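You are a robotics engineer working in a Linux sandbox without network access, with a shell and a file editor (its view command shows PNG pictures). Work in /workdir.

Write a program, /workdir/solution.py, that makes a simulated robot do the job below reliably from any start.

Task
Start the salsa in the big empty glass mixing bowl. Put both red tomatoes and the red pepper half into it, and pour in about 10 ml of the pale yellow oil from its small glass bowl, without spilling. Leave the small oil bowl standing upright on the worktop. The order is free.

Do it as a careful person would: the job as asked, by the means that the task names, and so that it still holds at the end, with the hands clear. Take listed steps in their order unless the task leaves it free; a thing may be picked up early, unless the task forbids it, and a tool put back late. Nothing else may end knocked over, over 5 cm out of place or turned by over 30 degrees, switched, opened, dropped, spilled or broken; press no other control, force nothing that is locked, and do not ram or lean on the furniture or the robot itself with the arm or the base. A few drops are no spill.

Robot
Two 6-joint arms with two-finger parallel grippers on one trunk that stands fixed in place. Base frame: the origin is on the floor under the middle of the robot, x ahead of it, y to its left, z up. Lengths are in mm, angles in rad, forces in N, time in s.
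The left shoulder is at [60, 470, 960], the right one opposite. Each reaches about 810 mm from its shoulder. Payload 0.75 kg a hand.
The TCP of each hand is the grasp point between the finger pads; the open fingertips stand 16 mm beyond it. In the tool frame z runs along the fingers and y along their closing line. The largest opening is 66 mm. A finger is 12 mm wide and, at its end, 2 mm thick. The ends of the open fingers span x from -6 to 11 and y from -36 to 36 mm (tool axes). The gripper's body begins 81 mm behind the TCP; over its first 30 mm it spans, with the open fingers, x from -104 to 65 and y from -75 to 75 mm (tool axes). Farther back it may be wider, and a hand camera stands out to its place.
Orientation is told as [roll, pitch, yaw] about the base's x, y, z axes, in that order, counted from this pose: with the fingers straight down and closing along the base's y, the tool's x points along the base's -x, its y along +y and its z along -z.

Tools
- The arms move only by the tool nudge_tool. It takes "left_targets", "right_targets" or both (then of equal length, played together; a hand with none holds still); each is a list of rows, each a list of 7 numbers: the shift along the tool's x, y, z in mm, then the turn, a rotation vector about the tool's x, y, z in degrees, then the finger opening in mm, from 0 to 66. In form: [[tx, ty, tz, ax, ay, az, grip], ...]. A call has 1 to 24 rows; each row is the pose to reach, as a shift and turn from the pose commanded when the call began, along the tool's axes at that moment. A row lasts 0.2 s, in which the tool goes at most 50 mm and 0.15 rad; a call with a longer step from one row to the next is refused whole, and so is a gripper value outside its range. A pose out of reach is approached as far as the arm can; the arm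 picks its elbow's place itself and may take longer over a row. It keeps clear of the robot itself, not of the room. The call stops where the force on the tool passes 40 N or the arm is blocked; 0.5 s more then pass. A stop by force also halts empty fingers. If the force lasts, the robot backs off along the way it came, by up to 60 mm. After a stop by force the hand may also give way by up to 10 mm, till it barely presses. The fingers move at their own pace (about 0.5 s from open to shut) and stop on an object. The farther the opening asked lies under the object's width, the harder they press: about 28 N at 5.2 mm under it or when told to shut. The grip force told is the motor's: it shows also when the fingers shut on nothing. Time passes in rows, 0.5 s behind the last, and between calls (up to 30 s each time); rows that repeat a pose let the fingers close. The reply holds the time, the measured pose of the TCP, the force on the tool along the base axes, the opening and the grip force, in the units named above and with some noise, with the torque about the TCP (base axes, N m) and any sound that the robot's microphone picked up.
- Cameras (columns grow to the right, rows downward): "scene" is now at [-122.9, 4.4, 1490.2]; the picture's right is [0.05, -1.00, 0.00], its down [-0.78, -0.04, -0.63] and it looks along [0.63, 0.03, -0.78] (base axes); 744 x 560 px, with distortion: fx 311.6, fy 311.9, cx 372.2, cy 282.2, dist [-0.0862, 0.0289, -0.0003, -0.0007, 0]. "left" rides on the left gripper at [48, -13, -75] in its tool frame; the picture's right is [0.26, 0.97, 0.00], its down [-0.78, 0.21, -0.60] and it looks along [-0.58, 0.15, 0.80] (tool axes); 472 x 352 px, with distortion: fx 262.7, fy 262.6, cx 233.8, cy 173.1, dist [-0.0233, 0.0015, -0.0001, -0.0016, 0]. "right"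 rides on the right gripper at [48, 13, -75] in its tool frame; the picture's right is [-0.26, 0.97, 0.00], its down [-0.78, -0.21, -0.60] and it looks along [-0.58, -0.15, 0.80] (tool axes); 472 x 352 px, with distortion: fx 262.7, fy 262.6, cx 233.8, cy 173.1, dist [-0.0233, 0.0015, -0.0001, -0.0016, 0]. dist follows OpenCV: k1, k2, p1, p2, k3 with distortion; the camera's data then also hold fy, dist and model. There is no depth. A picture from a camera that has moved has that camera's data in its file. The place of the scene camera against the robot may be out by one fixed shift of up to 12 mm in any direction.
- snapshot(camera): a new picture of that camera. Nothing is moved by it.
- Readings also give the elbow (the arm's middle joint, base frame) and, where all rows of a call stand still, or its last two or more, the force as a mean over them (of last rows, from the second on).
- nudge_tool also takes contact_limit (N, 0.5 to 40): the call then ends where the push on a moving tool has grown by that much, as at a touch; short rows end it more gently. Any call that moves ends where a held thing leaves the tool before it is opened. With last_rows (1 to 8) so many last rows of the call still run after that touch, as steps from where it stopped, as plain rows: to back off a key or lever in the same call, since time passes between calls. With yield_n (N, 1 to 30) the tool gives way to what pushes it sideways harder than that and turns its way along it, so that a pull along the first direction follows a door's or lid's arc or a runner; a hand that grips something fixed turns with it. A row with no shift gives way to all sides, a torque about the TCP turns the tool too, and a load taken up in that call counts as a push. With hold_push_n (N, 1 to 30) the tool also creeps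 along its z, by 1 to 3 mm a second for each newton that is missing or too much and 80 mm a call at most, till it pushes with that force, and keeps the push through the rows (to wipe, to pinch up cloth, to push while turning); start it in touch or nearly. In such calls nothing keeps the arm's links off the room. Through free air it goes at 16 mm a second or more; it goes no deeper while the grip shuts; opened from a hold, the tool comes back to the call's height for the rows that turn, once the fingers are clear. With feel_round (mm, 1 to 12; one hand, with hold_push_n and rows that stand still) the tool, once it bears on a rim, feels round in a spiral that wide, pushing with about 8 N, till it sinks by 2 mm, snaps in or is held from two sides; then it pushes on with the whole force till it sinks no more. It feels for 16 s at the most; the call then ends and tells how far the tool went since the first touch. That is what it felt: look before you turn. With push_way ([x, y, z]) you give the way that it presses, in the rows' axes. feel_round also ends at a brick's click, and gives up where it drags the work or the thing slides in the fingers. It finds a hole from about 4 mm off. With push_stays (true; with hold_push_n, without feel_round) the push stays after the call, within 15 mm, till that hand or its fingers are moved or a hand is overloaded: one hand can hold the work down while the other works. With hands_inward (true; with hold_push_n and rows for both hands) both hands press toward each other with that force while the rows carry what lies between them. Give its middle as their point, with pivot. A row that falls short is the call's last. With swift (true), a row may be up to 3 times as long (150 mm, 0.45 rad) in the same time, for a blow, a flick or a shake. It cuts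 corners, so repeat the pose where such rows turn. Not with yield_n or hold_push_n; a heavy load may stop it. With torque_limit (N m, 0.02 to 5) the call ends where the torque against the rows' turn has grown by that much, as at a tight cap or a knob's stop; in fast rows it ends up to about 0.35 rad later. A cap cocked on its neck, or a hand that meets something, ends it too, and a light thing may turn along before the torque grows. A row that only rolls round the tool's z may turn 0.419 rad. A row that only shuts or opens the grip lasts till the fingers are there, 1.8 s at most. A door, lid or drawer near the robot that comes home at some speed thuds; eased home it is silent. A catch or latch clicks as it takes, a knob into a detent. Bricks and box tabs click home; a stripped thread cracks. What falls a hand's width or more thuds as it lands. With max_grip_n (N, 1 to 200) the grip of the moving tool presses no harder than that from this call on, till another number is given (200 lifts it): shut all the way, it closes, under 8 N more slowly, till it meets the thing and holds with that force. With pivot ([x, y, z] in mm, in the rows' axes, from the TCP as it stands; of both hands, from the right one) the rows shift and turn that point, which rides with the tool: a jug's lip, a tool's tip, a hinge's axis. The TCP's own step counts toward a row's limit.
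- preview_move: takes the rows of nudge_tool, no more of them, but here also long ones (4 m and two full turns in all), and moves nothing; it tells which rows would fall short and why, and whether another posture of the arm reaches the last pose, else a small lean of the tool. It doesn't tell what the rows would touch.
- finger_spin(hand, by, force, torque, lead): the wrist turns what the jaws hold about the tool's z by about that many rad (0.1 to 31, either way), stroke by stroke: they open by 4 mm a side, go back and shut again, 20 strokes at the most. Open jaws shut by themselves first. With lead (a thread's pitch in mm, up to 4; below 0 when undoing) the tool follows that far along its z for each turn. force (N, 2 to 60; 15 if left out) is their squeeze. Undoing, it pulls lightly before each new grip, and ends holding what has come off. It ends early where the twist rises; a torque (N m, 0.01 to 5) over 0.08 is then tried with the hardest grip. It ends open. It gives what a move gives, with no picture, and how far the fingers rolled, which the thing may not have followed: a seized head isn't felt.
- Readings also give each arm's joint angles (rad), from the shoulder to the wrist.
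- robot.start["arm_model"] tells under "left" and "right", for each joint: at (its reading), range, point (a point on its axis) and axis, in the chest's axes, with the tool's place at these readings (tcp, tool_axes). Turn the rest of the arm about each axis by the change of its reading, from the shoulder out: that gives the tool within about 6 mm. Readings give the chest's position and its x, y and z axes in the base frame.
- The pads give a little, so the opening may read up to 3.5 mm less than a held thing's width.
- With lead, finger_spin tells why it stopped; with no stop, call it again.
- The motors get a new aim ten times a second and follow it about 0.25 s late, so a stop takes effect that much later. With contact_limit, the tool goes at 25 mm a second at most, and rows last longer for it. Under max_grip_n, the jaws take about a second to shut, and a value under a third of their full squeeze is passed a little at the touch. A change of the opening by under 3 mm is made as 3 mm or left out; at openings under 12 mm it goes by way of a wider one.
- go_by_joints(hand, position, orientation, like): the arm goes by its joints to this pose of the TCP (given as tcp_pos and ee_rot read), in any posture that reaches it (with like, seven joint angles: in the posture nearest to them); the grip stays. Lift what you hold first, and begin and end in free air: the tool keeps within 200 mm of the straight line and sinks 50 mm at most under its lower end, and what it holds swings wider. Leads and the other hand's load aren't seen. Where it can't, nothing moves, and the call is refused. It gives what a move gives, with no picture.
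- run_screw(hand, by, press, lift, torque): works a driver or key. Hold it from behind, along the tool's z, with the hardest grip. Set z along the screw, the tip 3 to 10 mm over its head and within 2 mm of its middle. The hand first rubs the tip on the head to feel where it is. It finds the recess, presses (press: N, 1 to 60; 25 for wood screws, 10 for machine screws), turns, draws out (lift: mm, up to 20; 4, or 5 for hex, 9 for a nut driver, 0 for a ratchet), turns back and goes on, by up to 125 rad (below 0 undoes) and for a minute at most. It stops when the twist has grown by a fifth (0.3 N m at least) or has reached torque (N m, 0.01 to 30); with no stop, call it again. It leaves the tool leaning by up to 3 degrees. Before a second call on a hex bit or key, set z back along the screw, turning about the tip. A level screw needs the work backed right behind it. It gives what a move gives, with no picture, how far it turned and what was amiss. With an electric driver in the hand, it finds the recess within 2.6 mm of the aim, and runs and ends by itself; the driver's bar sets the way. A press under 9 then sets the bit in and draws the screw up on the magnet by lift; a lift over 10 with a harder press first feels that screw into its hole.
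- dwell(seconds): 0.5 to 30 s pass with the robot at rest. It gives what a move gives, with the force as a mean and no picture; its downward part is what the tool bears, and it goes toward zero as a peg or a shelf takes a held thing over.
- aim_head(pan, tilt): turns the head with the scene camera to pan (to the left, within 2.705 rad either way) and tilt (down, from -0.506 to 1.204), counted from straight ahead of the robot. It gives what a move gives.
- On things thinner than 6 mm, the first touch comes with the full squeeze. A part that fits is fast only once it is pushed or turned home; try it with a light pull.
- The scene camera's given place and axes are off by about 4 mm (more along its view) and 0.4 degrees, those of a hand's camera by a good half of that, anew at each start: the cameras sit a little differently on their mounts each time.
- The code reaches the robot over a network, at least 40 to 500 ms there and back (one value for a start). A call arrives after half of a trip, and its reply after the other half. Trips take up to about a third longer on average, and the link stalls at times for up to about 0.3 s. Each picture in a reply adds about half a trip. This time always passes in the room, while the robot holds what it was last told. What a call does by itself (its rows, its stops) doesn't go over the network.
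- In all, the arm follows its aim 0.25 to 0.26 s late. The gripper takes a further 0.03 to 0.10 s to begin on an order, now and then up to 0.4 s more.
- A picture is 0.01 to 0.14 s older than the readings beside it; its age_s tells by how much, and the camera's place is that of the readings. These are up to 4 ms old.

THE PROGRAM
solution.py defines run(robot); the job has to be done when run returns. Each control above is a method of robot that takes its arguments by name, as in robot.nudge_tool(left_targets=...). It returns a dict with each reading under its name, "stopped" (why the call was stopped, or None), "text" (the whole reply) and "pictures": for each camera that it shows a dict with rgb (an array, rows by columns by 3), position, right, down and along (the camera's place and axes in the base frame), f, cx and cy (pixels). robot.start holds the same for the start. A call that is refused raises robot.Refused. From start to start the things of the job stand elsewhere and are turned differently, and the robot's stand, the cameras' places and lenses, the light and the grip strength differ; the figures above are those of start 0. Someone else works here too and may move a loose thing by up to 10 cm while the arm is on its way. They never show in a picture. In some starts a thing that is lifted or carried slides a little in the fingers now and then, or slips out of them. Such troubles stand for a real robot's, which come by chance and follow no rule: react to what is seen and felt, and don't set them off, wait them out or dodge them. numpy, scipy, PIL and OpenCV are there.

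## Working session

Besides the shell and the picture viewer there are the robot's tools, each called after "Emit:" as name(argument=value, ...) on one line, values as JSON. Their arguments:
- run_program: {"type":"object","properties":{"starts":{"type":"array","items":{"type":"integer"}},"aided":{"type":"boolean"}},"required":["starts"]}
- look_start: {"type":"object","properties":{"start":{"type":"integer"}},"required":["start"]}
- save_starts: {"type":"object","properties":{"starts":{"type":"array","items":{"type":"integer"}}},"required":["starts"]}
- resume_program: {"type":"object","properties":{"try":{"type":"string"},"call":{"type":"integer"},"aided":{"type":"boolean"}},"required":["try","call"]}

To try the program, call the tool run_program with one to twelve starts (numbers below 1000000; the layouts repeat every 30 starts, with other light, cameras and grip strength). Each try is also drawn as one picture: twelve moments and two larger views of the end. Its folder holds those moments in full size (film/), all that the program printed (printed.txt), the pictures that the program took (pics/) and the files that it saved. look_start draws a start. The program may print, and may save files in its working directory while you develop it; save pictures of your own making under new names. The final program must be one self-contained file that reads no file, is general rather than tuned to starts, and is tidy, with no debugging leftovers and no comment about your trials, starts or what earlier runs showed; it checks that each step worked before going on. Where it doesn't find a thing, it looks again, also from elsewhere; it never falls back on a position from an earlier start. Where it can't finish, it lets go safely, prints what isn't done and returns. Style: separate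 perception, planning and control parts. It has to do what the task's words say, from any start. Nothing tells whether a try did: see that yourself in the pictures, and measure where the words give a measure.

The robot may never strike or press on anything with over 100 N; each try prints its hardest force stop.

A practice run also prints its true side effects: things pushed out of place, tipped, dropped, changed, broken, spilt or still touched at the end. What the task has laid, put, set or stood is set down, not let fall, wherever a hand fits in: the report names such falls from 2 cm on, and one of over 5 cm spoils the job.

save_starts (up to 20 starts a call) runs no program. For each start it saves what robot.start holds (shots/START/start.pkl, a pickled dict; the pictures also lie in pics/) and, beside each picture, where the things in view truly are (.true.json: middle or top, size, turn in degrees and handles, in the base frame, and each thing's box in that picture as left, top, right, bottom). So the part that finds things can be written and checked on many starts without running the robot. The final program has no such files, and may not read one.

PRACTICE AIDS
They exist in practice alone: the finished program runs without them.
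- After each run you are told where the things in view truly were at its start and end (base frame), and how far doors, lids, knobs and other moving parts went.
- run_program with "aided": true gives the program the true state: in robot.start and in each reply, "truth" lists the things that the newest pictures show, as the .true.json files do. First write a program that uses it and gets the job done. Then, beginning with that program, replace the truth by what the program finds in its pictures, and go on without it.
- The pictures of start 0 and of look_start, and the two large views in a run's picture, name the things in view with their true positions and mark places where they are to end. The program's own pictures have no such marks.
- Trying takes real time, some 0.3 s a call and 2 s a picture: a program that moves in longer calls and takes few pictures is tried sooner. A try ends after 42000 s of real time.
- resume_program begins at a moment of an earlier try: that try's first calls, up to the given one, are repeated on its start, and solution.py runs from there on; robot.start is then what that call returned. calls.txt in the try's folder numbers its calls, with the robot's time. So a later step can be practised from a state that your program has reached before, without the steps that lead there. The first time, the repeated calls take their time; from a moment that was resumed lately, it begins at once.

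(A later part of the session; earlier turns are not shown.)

View /workdir/v/m.png

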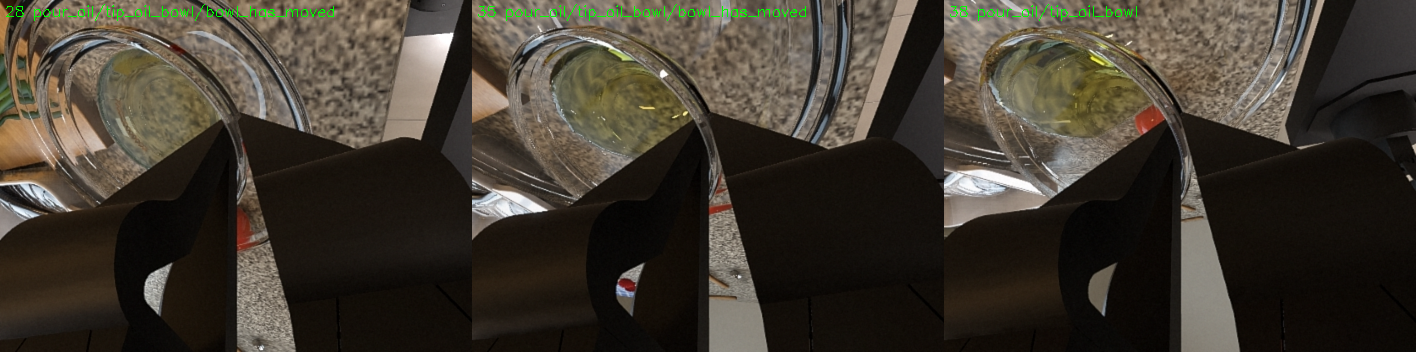

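```bash
cd /workdir && wc -l src/*.py && cat build.sh && cat src/a_base.py src/b_view.py
```

```text
  134 src/a_base.py
  232 src/b_view.py
  248 src/c_find.py
  354 src/d_plan.py
  136 src/e_arm.py
  295 src/f_job.py
   54 src/x_dbg.py
 1453 total
#!/bin/bash
cd /workdir; cat src/[a-f]_*.py > solution.py
if [ "$1" = dbg ]; then cat src/x_dbg.py >> solution.py; fi
if [ -n "$2" ]; then cat "$2" >> solution.py; fi
python3 -m py_compile solution.py && wc -l solution.py
from functools import lru_cache

import cv2
import numpy as np
from scipy.optimize import least_squares
from scipy.spatial.transform import Rotation

# All lengths are in mm, angles in rad, volumes in ml.
TOP = 900.0                      # height of the worktop
UP = np.array([0.0, 0.0, 1.0])
FINGERS_DOWN = np.diag([-1.0, 1.0, -1.0])
OPEN = 66.0


class Trouble(Exception):
    """A step that cannot be carried on."""


# ---------------------------------------------------------------- geometry

def turn(vector):
    return cv2.Rodrigues(np.asarray(vector, float))[0]


def turn_of(matrix):
    return Rotation.from_matrix(matrix).as_rotvec()


def norm(v):
    return np.linalg.norm(v, axis=-1)


def unit(v):
    return v / norm(v)[..., None]


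def heading(angle):
    angle = np.asarray(angle, float)
    return np.stack([np.cos(angle), np.sin(angle), np.zeros_like(angle)], -1)


def bearing(v):
    return float(np.arctan2(v[1], v[0]))


def at_height(point, z):
    return np.array([point[0], point[1], z], float)


def tool_axes(azimuth, lean, spin=0.0):
    """Fingers leaning from straight down toward the azimuth, spun about themselves."""
    return turn(UP * azimuth) @ turn([0, -lean, 0]) @ FINGERS_DOWN @ turn(UP * spin)


class Pose:
    """A place p and axes R (as columns)."""

    def __init__(self, p, R):
        self.p, self.R = np.array(p, float), np.array(R, float)

    def __matmul__(self, other):
        return Pose(self.outer(other.p), self.R @ other.R)

    def inverse(self):
        return Pose(-self.R.T @ self.p, self.R.T)

    def outer(self, points):
        return np.asarray(points, float) @ self.R.T + self.p

    def inner(self, points):
        return (np.asarray(points, float) - self.p) @ self.R

    def shifted(self, shift):
        return Pose(self.p + shift, self.R)

    def turned(self, vector, about):
        R = turn(vector)
        return Pose(about + R @ (self.p - about), R @ self.R)

    def gap(self, other):
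        return norm(other.p - self.p), norm(turn_of(other.R @ self.R.T))

    def toward(self, other, share):
        return Pose(self.p + share * (other.p - self.p), turn(share * turn_of(other.R @ self.R.T)) @ self.R)


class Chain:
    """The kinematics of one arm, from the robot's own arm model."""

    def __init__(self, model, chest):
        self.used = [i for i, axis in enumerate(model["axis"]) if any(axis)]
        self.axes = unit(np.array(model["axis"], float)[self.used]) @ chest.R.T
        self.points = chest.outer(np.array(model["point"], float)[self.used])
        self.zero = np.array(model["at"], float)[self.used]
        self.limits = np.array(model["range"], float)[self.used]
        tool_turn = Rotation.from_matrix(np.array(model["tool_axes"], float).T).as_matrix()
        self.tool = chest @ Pose(model["tcp"], tool_turn)
        self.shoulder = self.points[1]
        self.reach = norm(self.points[2] - self.points[1]) + norm(self.points[4] - self.points[2])
        self.wrist = self.tool.inner(self.points[4])

    def forward(self, q):
        """The tool's pose, and each joint's axis and point."""
        R, t, axes, points = np.eye(3), np.zeros(3), [], []
        for axis, point, angle in zip(self.axes, self.points, q - self.zero):
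            axes.append(R @ axis)
            points.append(R @ point + t)
            step = turn(axis * angle)
            t, R = t + R @ (point - step @ point), R @ step
        return Pose(t, R) @ self.tool, np.array(axes), np.array(points)

    def allows(self, q, margin=0.03):
        return bool(np.all(q > self.limits[:, 0] + margin) and np.all(q < self.limits[:, 1] - margin))

    def inverse(self, pose, q):
        """The joint angles near q for this pose, or None."""
        q = np.array(q, float)
        for _ in range(40):
            now, axes, points = self.forward(q)
            miss = np.r_[pose.p - now.p, 200 * turn_of(pose.R @ now.R.T)]
            if norm(miss) < 0.05:
                return q
            J = np.vstack([np.cross(axes, now.p - points).T, 200 * axes.T])
            step = np.linalg.solve(J.T @ J + 4 * np.eye(6), J.T @ miss)
            q = q + step * min(1.0, 0.4 / np.abs(step).max())
        return None

    def posture(self, pose):
        """The joint angles for this pose with the elbow up and the wrist bent down, or None."""
        q = np.array([bearing(pose.outer(self.wrist) - self.shoulder) * np.sign(self.axes[0, 2]), 0.3, 1.3, 0, 1.3, 0])
        now, axes, _ = self.forward(q)
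        q[5] = np.arctan2(axes[5] @ np.cross(now.R[:, 0], pose.R[:, 0]), now.R[:, 0] @ pose.R[:, 0])
        q = self.inverse(pose, q)
        return None if q is None else (q + np.pi) % (2 * np.pi) - np.pi


# ---------------------------------------------------------------- perception: pictures

def blur(image, sigma):
    return cv2.GaussianBlur(image, (0, 0), sigma)


def masked_blur(image, mask, sigma):
    mask = mask.astype(np.float32)
    return blur(image * mask, sigma) / (blur(mask, sigma) + 1e-4)


def plane_grid(low, high, step, z):
    x, y = np.meshgrid(np.arange(low[0], high[0], step), np.arange(low[1], high[1], step), indexing="ij")
    return np.stack([x, y, np.full(x.shape, float(z))], -1)


def peak_offset(before, at, after):
    bend = before - 2 * at + after
    return 0.5 * (before - after) / bend if bend < 0 else 0.0


class View:
    """One picture with its camera's pose."""

    def __init__(self, picture):
        self.rgb = picture["rgb"].astype(np.float32)
        # Greenness against the axis from lamp light to daylight: oil is above the worktop's value, red far below.
        self.tint = np.log(self.rgb + 8) @ np.float32([-0.6, 1.0, -0.4])
        self.grey = np.log(self.rgb.mean(2) + 8)
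        axes = np.column_stack([picture["right"], picture["down"], picture["along"]])
        self.pose = Pose(picture["position"], Rotation.from_matrix(axes).as_matrix())
        self.f = float(picture["f"])
        self.K = np.array([[self.f, 0, picture["cx"]], [0, picture.get("fy", self.f), picture["cy"]], [0, 0, 1]])
        self.dist = np.array(picture.get("dist", np.zeros(5)), float)
        smooth = blur(self.rgb.max(2), 2)
        lit = smooth > 0.42 * np.percentile(smooth, 85)
        self.free = cv2.erode(lit.astype(np.uint8), np.ones((5, 5), np.uint8)).astype(np.float32)

    def project(self, points):
        c = self.pose.inner(points)
        x, y = (np.clip(c[..., i] / np.maximum(c[..., 2], 1e-6), -2, 2) for i in (0, 1))
        k1, k2, p1, p2, k3 = self.dist
        r2 = x * x + y * y
        gain = 1 + r2 * (k1 + r2 * (k2 + r2 * k3))
        u = x * gain + 2 * p1 * x * y + p2 * (r2 + 2 * x * x)
        v = y * gain + 2 * p2 * x * y + p1 * (r2 + 2 * y * y)
        return np.stack([self.K[0, 0] * u + self.K[0, 2], self.K[1, 1] * v + self.K[1, 2]], -1)

    def rays(self, pixels):
        pixels = np.asarray(pixels, float)
        flat = cv2.undistortPointsIter(pixels.reshape(-1, 1, 2), self.K, self.dist, None, None, (3, 30, 1e-9))
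        flat = flat.reshape(pixels.shape)
        return unit(np.concatenate([flat, np.ones_like(flat[..., :1])], -1) @ self.pose.R.T)

    def on_plane(self, pixels, z):
        rays = self.rays(pixels)
        return self.pose.p + rays * (z - self.pose.p[2]) / np.minimum(rays[..., 2:], -1e-6)

    def sample(self, image, points, method=cv2.INTER_LINEAR):
        """The image's values at a two-dimensional array of points; 0 outside the picture."""
        pixels = self.project(points).astype(np.float32)
        return cv2.remap(image, pixels[..., 0], pixels[..., 1], method, borderMode=cv2.BORDER_CONSTANT)

    def shows(self, points):
        """Which points lie in the picture and not behind the robot's dark parts."""
        return self.sample(self.free, points) > 0.99


class Worktop:
    """A map of the worktop's speckle, in which a hand's camera finds its true pose."""

    STEP, HALF = 1.5, 16

    def __init__(self, view):
        self.points = plane_grid((120, -850), (1150, 850), self.STEP, TOP)
        self.known = view.shows(self.points)
        self.grain = self.grain_of(view.sample(view.grey, self.points, cv2.INTER_CUBIC), self.known, 0.5)

    @staticmethod
    def grain_of(grey, mask, fine):
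        band = masked_blur(grey, mask, fine) - masked_blur(grey, mask, 3)
        band /= np.sqrt(masked_blur(band * band, mask, 9) + 1e-5)
        return (np.clip(band, -2.5, 2.5) * mask).astype(np.float32)

    def matches(self, view, search, avoid):
        """Pairs of points: where the view's pose puts a patch of speckle, and where the map has it."""
        height = view.pose.p[2] - TOP
        far = 2.4 * height + 60
        middle = (view.pose.p[:2] - self.points[0, 0, :2]) / self.STEP
        i0, j0 = np.maximum(middle - far / self.STEP, 0).astype(int)
        i1, j1 = np.maximum(middle + far / self.STEP, 0).astype(int)
        points, grain = self.points[i0:i1, j0:j1], self.grain[i0:i1, j0:j1]
        half, edge = self.HALF, self.HALF + search
        if min(grain.shape) <= 2 * edge:
            return np.zeros((0, 3)), np.zeros((0, 3))
        rays = points - view.pose.p
        mask = view.shows(points) & (norm(rays) < far) & self.known[i0:i1, j0:j1]
        for centre, radius in avoid:
            mask &= norm(np.cross(unit(rays), centre - view.pose.p)) > radius
        grey = blur(view.grey, max(0.5, 0.5 * self.STEP * view.f / height))
        seen = self.grain_of(view.sample(grey, points), mask, 1.0)
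        filled = cv2.boxFilter(mask.astype(np.float32), -1, (2 * half + 1,) * 2)
        stride = int(np.clip(np.sqrt(mask.sum() / 300), 6, 30))
        here, there = [], []
        for i in range(edge, seen.shape[0] - edge, stride):
            for j in range(edge, seen.shape[1] - edge, stride):
                if filled[i, j] < 0.7:
                    continue
                fit = cv2.matchTemplate(grain[i - edge:i + edge + 1, j - edge:j + edge + 1],
                                        seen[i - half:i + half + 1, j - half:j + half + 1], cv2.TM_CCORR_NORMED)
                a, b = np.unravel_index(fit.argmax(), fit.shape)
                if 0 < min(a, b) and max(a, b) < 2 * search and fit[a, b] > (0.3 if search > 10 else 0.45):
                    shift = [a + peak_offset(*fit[a - 1:a + 2, b]) - search,
                             b + peak_offset(*fit[a, b - 1:b + 2]) - search, 0]
                    here.append(points[i, j])
                    there.append(points[i, j] + self.STEP * np.array(shift))
        return np.reshape(here, (-1, 3)), np.reshape(there, (-1, 3))

    def locate(self, view, rough, avoid=()):
        """Corrects the view's pose. Returns the correction's covariance, or None with the pose unchanged."""
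        given = view.pose
        for search, tolerance in ([(36, 3.5)] if rough else []) + [(7, 1.5), (3, 1.0)]:
            here, there = self.matches(view, search, avoid)
            good = cv2.findHomography(here[:, :2], there[:, :2], cv2.RANSAC, tolerance)[1] if len(here) > 15 else None
            if good is None or good.sum() < 15:
                view.pose = given
                return None
            good = good.ravel() > 0
            rays, there = view.pose.inner(here[good]), there[good]

            def misses(x):
                p, world = given.p + x[:3], rays @ (turn(x[3:]) @ given.R).T
                hits = p + world * (TOP - p[2]) / world[:, 2:]
                return np.r_[(hits - there)[:, :2].ravel() / 0.5, x[:3] / 20, x[3:] / 0.1]

            fit = least_squares(misses, np.zeros(6), loss="soft_l1", x_scale=[1, 1, 1, 0.005, 0.005, 0.005])
            view.pose = Pose(given.p + fit.x[:3], turn(fit.x[3:]) @ given.R)
        return 12 * np.linalg.inv(fit.jac.T @ fit.jac)


def fingertips(view, camera_on_tool, mirror):
    """Pairs of an open fingertip's place on the tool and the pixel at which the picture shows it."""
    outlines = np.array([[(14.9, -42, -10.5), (8.2, -33.2, 16), (-0.7, -33.2, 16), (-12.6, -37, -6)],
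                         [(14.5, 42, -8.9), (8.7, 33.4, 16), (-1.1, 33, 16), (-11.8, 37, -24.1)]]) * [1, mirror, 1]
    half, search = 28, 16
    dark = np.clip((np.log(0.5 * np.percentile(view.rgb.mean(2), 85) + 8) - view.grey) / 0.5 + 0.5, 0, 1)
    pairs = []
    for outline in outlines:
        tip = outline[1:3].mean(0)
        pixels = view.project(view.pose.outer(camera_on_tool.inner(np.vstack([outline, tip]))))
        u, v = np.round(pixels[4]).astype(int)
        shape = np.zeros((8 * (2 * half + 1),) * 2, np.float32)
        cv2.fillPoly(shape, [np.round((pixels[:4] - (u, v) + half + 0.5) * 8 - 0.5).astype(np.int32)], 1.0)
        shape = cv2.resize(shape, None, fx=1 / 8, fy=1 / 8, interpolation=cv2.INTER_AREA)
        window = cv2.getRectSubPix(dark.astype(np.float32), (2 * (half + search) + 1,) * 2, (float(u), float(v)))
        fit = cv2.matchTemplate(window, shape, cv2.TM_CCOEFF_NORMED)
        a, b = np.unravel_index(fit.argmax(), fit.shape)
        if fit[a, b] > 0.85 and 0 < min(a, b) and max(a, b) < 2 * search:
            shift = [b + peak_offset(*fit[a, b - 1:b + 2]) - search, a + peak_offset(*fit[a - 1:a + 2, b]) - search]
            pairs.append((tip, pixels[4] + shift))
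    return pairs


class Calibration:
    """A Kalman filter for the gap between an arm's readings and its pose on the worktop's map.

    Its state: six joint offsets, the map's shift, turn and scale, and the shift and turn of the camera on its mount.
    """

    SPREAD = np.r_[0.02, 0.01, 0.01, 0.05, 0.05, 0.03, [10.0] * 3, [0.007] * 3, 0.015, 1.6, 1.6, 3.0, [0.004] * 3]
    DRIFT = np.r_[[0.001] * 6, [0.8] * 3, [0.0] * 10]
    NOISE = np.r_[[0.4] * 3, [0.0015] * 3]
    MIDDLE = np.array([450.0, 0.0, TOP])

    def __init__(self, chain, mount):
        self.chain, self.mount = chain, mount
        self.x, self.cov, self.count = np.zeros(19), np.diag(self.SPREAD ** 2), 0

    def on_map(self, pose):
        R = turn(self.x[9:12])
        return Pose(self.MIDDLE + self.x[6:9] + self.scale() * R @ (pose.p - self.MIDDLE), R @ pose.R)

    def tool(self, q):
        return self.on_map(self.chain.forward(q + self.x[:6])[0])

    def shoulder(self):
        return self.on_map(Pose(self.chain.shoulder, np.eye(3))).p

    def scale(self):
        return 1 + self.x[12]

    def reach(self):
        return self.chain.reach * self.scale()

    def joints(self, pose, q=None):
        """The readings (near q, if given) at which the tool truly has this pose, or None."""
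        R = turn(self.x[9:12]).T
        plain = Pose(self.MIDDLE + R @ (pose.p - self.MIDDLE - self.x[6:9]) / self.scale(), R @ pose.R)
        q = self.chain.posture(plain) if q is None else self.chain.inverse(plain, q + self.x[:6])
        return None if q is None else q - self.x[:6]

    def camera_on_tool(self):
        return self.mount @ Pose(self.x[13:16], turn(self.x[16:19]))

    def camera(self, q):
        return self.tool(q) @ self.camera_on_tool()

    def learn(self, q, seen, seen_cov):
        expected = self.camera(q)
        _, axes, points = self.chain.forward(q + self.x[:6])
        lever, none = expected.p - self.MIDDLE, np.zeros((3, 3))
        H = np.block([[np.cross(axes, expected.p - points).T, np.eye(3), np.cross(np.eye(3), lever).T,
                       lever[:, None], expected.R, none],
                      [axes.T, none, np.eye(3), np.zeros((3, 1)), none, expected.R]])
        miss = np.r_[seen.p - expected.p, turn_of(seen.R @ expected.R.T)]
        self.cov = self.cov + np.diag(self.DRIFT ** 2)
        self.update(H, miss, seen_cov + np.diag(self.NOISE ** 2))
        self.count += 1

    def learn_fingertip(self, view, tip, pixel):
        def shown(x):
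            return view.project(view.pose.outer((self.mount @ Pose(x[:3], turn(x[3:]))).inner(tip)))

        H = np.zeros((2, 19))
        H[:, 13:] = np.column_stack([(shown(self.x[13:] + step) - shown(self.x[13:])) / 1e-4 for step in 1e-4 * np.eye(6)])
        self.update(H, pixel - shown(self.x[13:]), np.eye(2) * 1.2 ** 2)

    def update(self, H, miss, noise):
        gain = self.cov @ H.T @ np.linalg.inv(H @ self.cov @ H.T + noise)
        self.x, self.cov = self.x + gain @ miss, (np.eye(19) - gain @ H) @ self.cov
```

```bash
cd /workdir && cat src/c_find.py
```

```text
# ---------------------------------------------------------------- perception: the things of the job

ZONE = np.array([[200.0, -540.0], [830.0, 480.0]])     # the part of the worktop that the hands can reach
TOMATO_RADIUS = 23.5
PEPPER_HEIGHT = 29.0
BIG_RIM, BIG_HEIGHT = 102.0, 98.0
SMALL_RIM, SMALL_HEIGHT = 39.5, 38.0


def in_zone(point):
    return bool(np.all(point[:2] > ZONE[0]) and np.all(point[:2] < ZONE[1]))


def disc_kernel(inner, outer, step):
    n = int(outer / step) + 1
    x, y = np.mgrid[-n:n + 1, -n:n + 1] * step
    return x, y, ((np.hypot(x, y) >= inner) & (np.hypot(x, y) <= outer)).astype(np.float32)


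def convolve(image, kernel):
    return cv2.filter2D(image.astype(np.float32), -1, kernel, borderType=cv2.BORDER_CONSTANT)


def fit_circle(points, centre, radius, scale):
    fit = least_squares(lambda x: norm(points[:, :2] - x[:2]) - x[2], [centre[0], centre[1], radius],
                        loss="cauchy", f_scale=scale)
    return at_height(fit.x, centre[2]), fit.x[2], np.abs(fit.fun)


def find_mixing_bowl(views):
    """The middle of the big bowl's foot, from the edges that run round its rim; or None."""
    step = 2.0
    points = plane_grid(ZONE[0] - BIG_RIM, ZONE[1] + BIG_RIM, step, TOP + BIG_HEIGHT)
    x, y, _ = disc_kernel(0, BIG_RIM + 8, step)
    ring = np.exp(-0.5 * ((np.hypot(x, y) - BIG_RIM) / 2.5) ** 2)
    ring /= ring.sum()
    twice = 2 * np.arctan2(y, x)
    score, cover = 0.0, 0.0
    for view in views:
        seen = cv2.erode(view.shows(points).astype(np.uint8), np.ones((3, 3), np.uint8)) > 0
        if not seen.any():
            continue
        grey = blur(view.grey, max(0.3, 0.4 * step * view.f / (view.pose.p[2] - TOP)))
        gx, gy = np.gradient(blur(view.sample(grey, points, cv2.INTER_CUBIC), 0.5))
        energy = blur(gx * gx + gy * gy, 1)
        weight = seen / (energy + 2 * np.median(energy[seen]) + 1e-9)
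        score += convolve(blur(gx * gx - gy * gy, 1) * weight, ring * np.cos(twice))
        score += convolve(blur(2 * gx * gy, 1) * weight, ring * np.sin(twice))
        cover += convolve(seen, ring)
    if not np.any(cover):
        return None
    score /= np.maximum(cover, 0.8 * cover.max())
    best = np.unravel_index(score.argmax(), score.shape)
    rival = score[norm(points - points[best]) > 30].max()
    return at_height(points[best], TOP) if score[best] > max(0.25, 1.2 * rival) else None


def spot_oil(view, mixing_bowl):
    """Roughly where a pale yellow disc lies on bare worktop, or None."""
    step = 2.0
    points = plane_grid(ZONE[0] - 60, ZONE[1] + 60, step, TOP + 15)
    seen = view.shows(points)
    if not seen.any():
        return None
    tint = view.sample(blur(view.tint, 1), points)
    tint -= masked_blur(tint, seen & (np.abs(tint - np.median(tint[seen])) < 0.05), 30)
    oily = np.clip(tint / 0.06, 0, 1) * seen

    def share(mask, inner, outer):
        kernel = disc_kernel(inner, outer, step)[2]
        return convolve(mask, kernel) / np.maximum(convolve(seen, kernel), 0.6 * kernel.sum())

    score = share(oily * (tint < 0.3), 0, 27) - 2 * share(oily, 38, 60)
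    score[norm((points - mixing_bowl)[..., :2]) < BIG_RIM] = 0
    best = np.unravel_index(score.argmax(), score.shape)
    return points[best] if score[best] > 0.3 and in_zone(points[best]) else None


def oil_level(radius):
    """The oil's height over the small bowl's foot when its surface has this radius."""
    return 16.1 + (radius - 32.45) / 0.68


def oil_volume(radius):
    return 28.0 + np.pi * (radius ** 3 - 32.45 ** 3) / (3 * 0.68) / 1000


def oil_edge(view, centre, radius, reach):
    """Points near the circle where the oil's tint ends."""
    angles, step = np.linspace(0, 2 * np.pi, 120, endpoint=False), 0.2
    offsets = np.arange(-reach - 2, reach + 2, step)
    points = centre + heading(angles)[:, None] * (radius + offsets)[:, None]
    tint = np.pad(view.sample(view.tint, points), ((6, 6), (0, 0)), mode="wrap")
    fall = -np.gradient(cv2.GaussianBlur(tint, (0, 0), sigmaX=3, sigmaY=1)[6:-6], axis=1) / step
    edge = []
    for angle, row, seen in zip(angles, fall, view.shows(points)):
        k = 10 + row[10:-10].argmax()
        if seen[max(k - 8, 0):k + 9].all() and row[k] > max(0.012, row[k - 1], row[k + 1]):
            edge.append(centre + heading(angle) * (radius + offsets[k] + step * peak_offset(*row[k - 1:k + 2])))
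    return np.reshape(edge, (-1, 3))


def measure_oil(view, rough, scale):
    """The standing small bowl's foot, the oil's volume, and the share of its edge that was seen; or None."""
    centre, radius = rough, 31.0
    for reach in (9, 4, 2, 1.5):
        centre = view.on_plane(view.project(centre), TOP + scale * oil_level(radius / scale))
        edge = oil_edge(view, centre, radius, reach)
        if len(edge) < 30:
            return None
        centre, radius, misses = fit_circle(edge, centre, radius, reach / 6)
        if not 22 < radius < 38:
            return None
    share = np.sum(misses < 0.5) / 120
    return (at_height(centre, TOP), oil_volume(radius / scale), share) if share > 0.3 else None


class Vegetable:
    """A red thing: its kind, its middle, and its outline from above."""

    def __init__(self, kind, centre, outline):
        self.kind, self.centre, self.outline = kind, centre, outline

    def in_sight(self, view):
        return view.shows(self.centre + 42 * heading(np.arange(16)[None] * np.pi / 8)).mean() > 0.8


def redness(view):
    ratio = blur(np.log((view.rgb[..., 0] + 8) / (view.rgb[..., 1] + 8)), 0.6)
    return ratio - np.median(ratio[view.free > 0])


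def red_patches(view, points):
    """Which of a grid's points look red."""
    red = view.sample(redness(view), points) > 0.55
    return cv2.morphologyEx(red.astype(np.uint8), cv2.MORPH_OPEN, np.ones((3, 3), np.uint8)) > 0


def round_things(outline, tolerance):
    """The middles of tomato-sized circles that follow most of their length along a flat outline."""
    found = []
    for start in outline[::max(1, len(outline) // 10)]:
        guess = at_height(start + TOMATO_RADIUS * unit(outline.mean(0) - start), 0)
        near = outline[norm(outline - guess[:2]) < 1.35 * TOMATO_RADIUS]
        centre, radius, _ = fit_circle(near, guess, TOMATO_RADIUS, tolerance)
        rim = outline[np.abs(norm(outline - centre[:2]) - radius) < tolerance] - centre[:2]
        sectors = len(set(np.floor(np.arctan2(rim[:, 1], rim[:, 0]) / (np.pi / 12))))
        if sectors >= 17 and abs(radius - TOMATO_RADIUS) < 3.5 and all(norm(centre - other) > 20 for other in found):
            found.append(centre)
    return found


def find_vegetables(view):
    """The tomatoes and the pepper half in a picture."""
    ratio, found = redness(view), []
    mask = cv2.morphologyEx((ratio > 0.55).astype(np.uint8), cv2.MORPH_OPEN, np.ones((3, 3), np.uint8))
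    mask = cv2.morphologyEx(mask, cv2.MORPH_CLOSE, np.ones((3, 3), np.uint8))
    for contour in cv2.findContours(mask, cv2.RETR_EXTERNAL, cv2.CHAIN_APPROX_NONE)[0]:
        pixels = contour[:, 0].astype(float)
        centre = view.on_plane(pixels.mean(0), TOP + 22)
        if len(pixels) < 16 or not in_zone(centre):
            continue
        pixels += 0.5 * unit(pixels - pixels.mean(0) + 1e-6)
        # The outline as seen square on, in mm at the thing's distance.
        sight, rays = unit(centre - view.pose.p), view.rays(pixels)
        across = unit(np.cross(sight, view.pose.R[:, 1]))
        frame = Pose(centre, np.column_stack([across, np.cross(sight, across), sight]))
        flat = frame.inner(view.pose.p + rays * (norm(centre - view.pose.p) / (rays @ sight))[:, None])[:, :2]
        size = np.sqrt(cv2.contourArea(flat.astype(np.float32)) / np.pi)
        around = view.on_plane(view.project(frame.outer(np.c_[1.3 * flat, np.zeros(len(flat))])), TOP)[None]
        seen = view.shows(around)
        if not 18 < size < 45 or not seen.any() or np.percentile(view.sample(ratio, around)[seen], 30) > 0.2:
            continue
        balls = round_things(flat, 0.7 + 0.25 * norm(centre - view.pose.p) / view.f)
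        if len(balls) == 2 or (balls and size < 1.13 * TOMATO_RADIUS):
            for ball in balls:
                middle = view.on_plane(view.project(frame.outer(ball)), TOP + 22)
                found.append(Vegetable("tomato", middle, middle + TOMATO_RADIUS * heading(np.arange(24) * np.pi / 12)))
        elif size > 24:
            outline = view.on_plane(pixels, TOP + PEPPER_HEIGHT)
            # From aside the near flank shows below the cut face; take it off the outline.
            away = unit(at_height(sight, 0))
            facing = np.clip(-2 * unit(outline - outline.mean(0)) @ away, 0, 1)
            outline += facing[:, None] * away * 24 * (-1 / sight[2] - 1)
            moments = cv2.moments(outline[:, :2].astype(np.float32))
            middle = np.array([moments["m10"] / moments["m00"], moments["m01"] / moments["m00"], TOP + PEPPER_HEIGHT])
            found.append(Vegetable("pepper half", middle, outline))
    return found


def vegetable_shift(view, points):
    """How far, on the level, a red thing lies from these points on its skin; None if it is not near them."""
    centre, reach, half = points.mean(0), 16, 56
    grid = plane_grid(centre - half - reach, centre + half + reach + 0.5, 1.0, centre[2])
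    red = red_patches(view, grid)
    evidence = red.astype(np.float32) - (view.shows(grid) & ~red)
    outline = (view.on_plane(view.project(points), centre[2]) - centre + half)[:, 1::-1]
    expected = cv2.fillConvexPoly(np.zeros((2 * half + 1,) * 2, np.float32), cv2.convexHull(np.round(outline).astype(np.int32)), 1)
    pattern = 2 * expected - cv2.dilate(expected, cv2.getStructuringElement(cv2.MORPH_ELLIPSE, (13, 13)))
    fit = blur(cv2.matchTemplate(evidence, pattern, cv2.TM_CCORR), 1.5)
    best = np.array(np.unravel_index(fit.argmax(), fit.shape))
    seen = cv2.matchTemplate(np.abs(evidence), np.abs(pattern), cv2.TM_CCORR)[tuple(best)]
    if fit.max() < 0.55 * seen or seen < 0.35 * expected.sum() or np.abs(best - reach).max() == reach:
        return None
    return at_height(best - reach, 0)


def bowl_contents(view, bowl):
    """The red area in the mixing bowl, and the middles of balls that cover it, counted from the bowl's foot."""
    points = plane_grid(bowl - 90, bowl + 90, 2.0, TOP + 28)
    red = red_patches(view, points) & (norm((points - bowl)[..., :2]) < 80)
    depth, balls = 2 * cv2.distanceTransform(red.astype(np.uint8), cv2.DIST_L2, 5), []
    while depth.max() > 12:
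        balls.append(points[np.unravel_index(blur(depth, 1).argmax(), depth.shape)] - bowl)
        depth[norm(points - bowl - balls[-1]) < 26] = 0
    return 4.0 * red.sum(), balls


class Survey:
    """Where the things of the job are, by the newest pictures that show them."""

    def __init__(self, robot):
        self.robot = robot
        robot.aim_head(pan=0.0, tilt=0.75)
        self.worktop = Worktop(self.scene())
        self.bowl, self.oil, self.vegetables = None, None, []

    def scene(self):
        return View(self.robot.snapshot(camera="scene")["pictures"]["scene"])

    def update(self, *hand_views, holding=None):
        """Takes in a new picture from the head, and those given. Tells whether they show the mixing bowl."""
        views = [*hand_views, self.scene()]
        bowl = find_mixing_bowl(views)
        if bowl is not None:
            self.bowl = bowl
        if self.bowl is not None and holding != "oil":
            self.oil = next((spot for spot in (spot_oil(view, self.bowl) for view in views) if spot is not None), self.oil)
        if self.bowl is not None and holding != "vegetable":
            hidden = [thing for thing in self.vegetables if not any(thing.in_sight(view) for view in views)]
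            self.vegetables = []
            for thing in sum(map(find_vegetables, views), []) + hidden:
                outside = norm((thing.centre - self.bowl)[:2]) > 78
                if outside and all(norm(thing.centre - other.centre) > 35 for other in self.vegetables):
                    self.vegetables.append(thing)
        return bowl is not None
```

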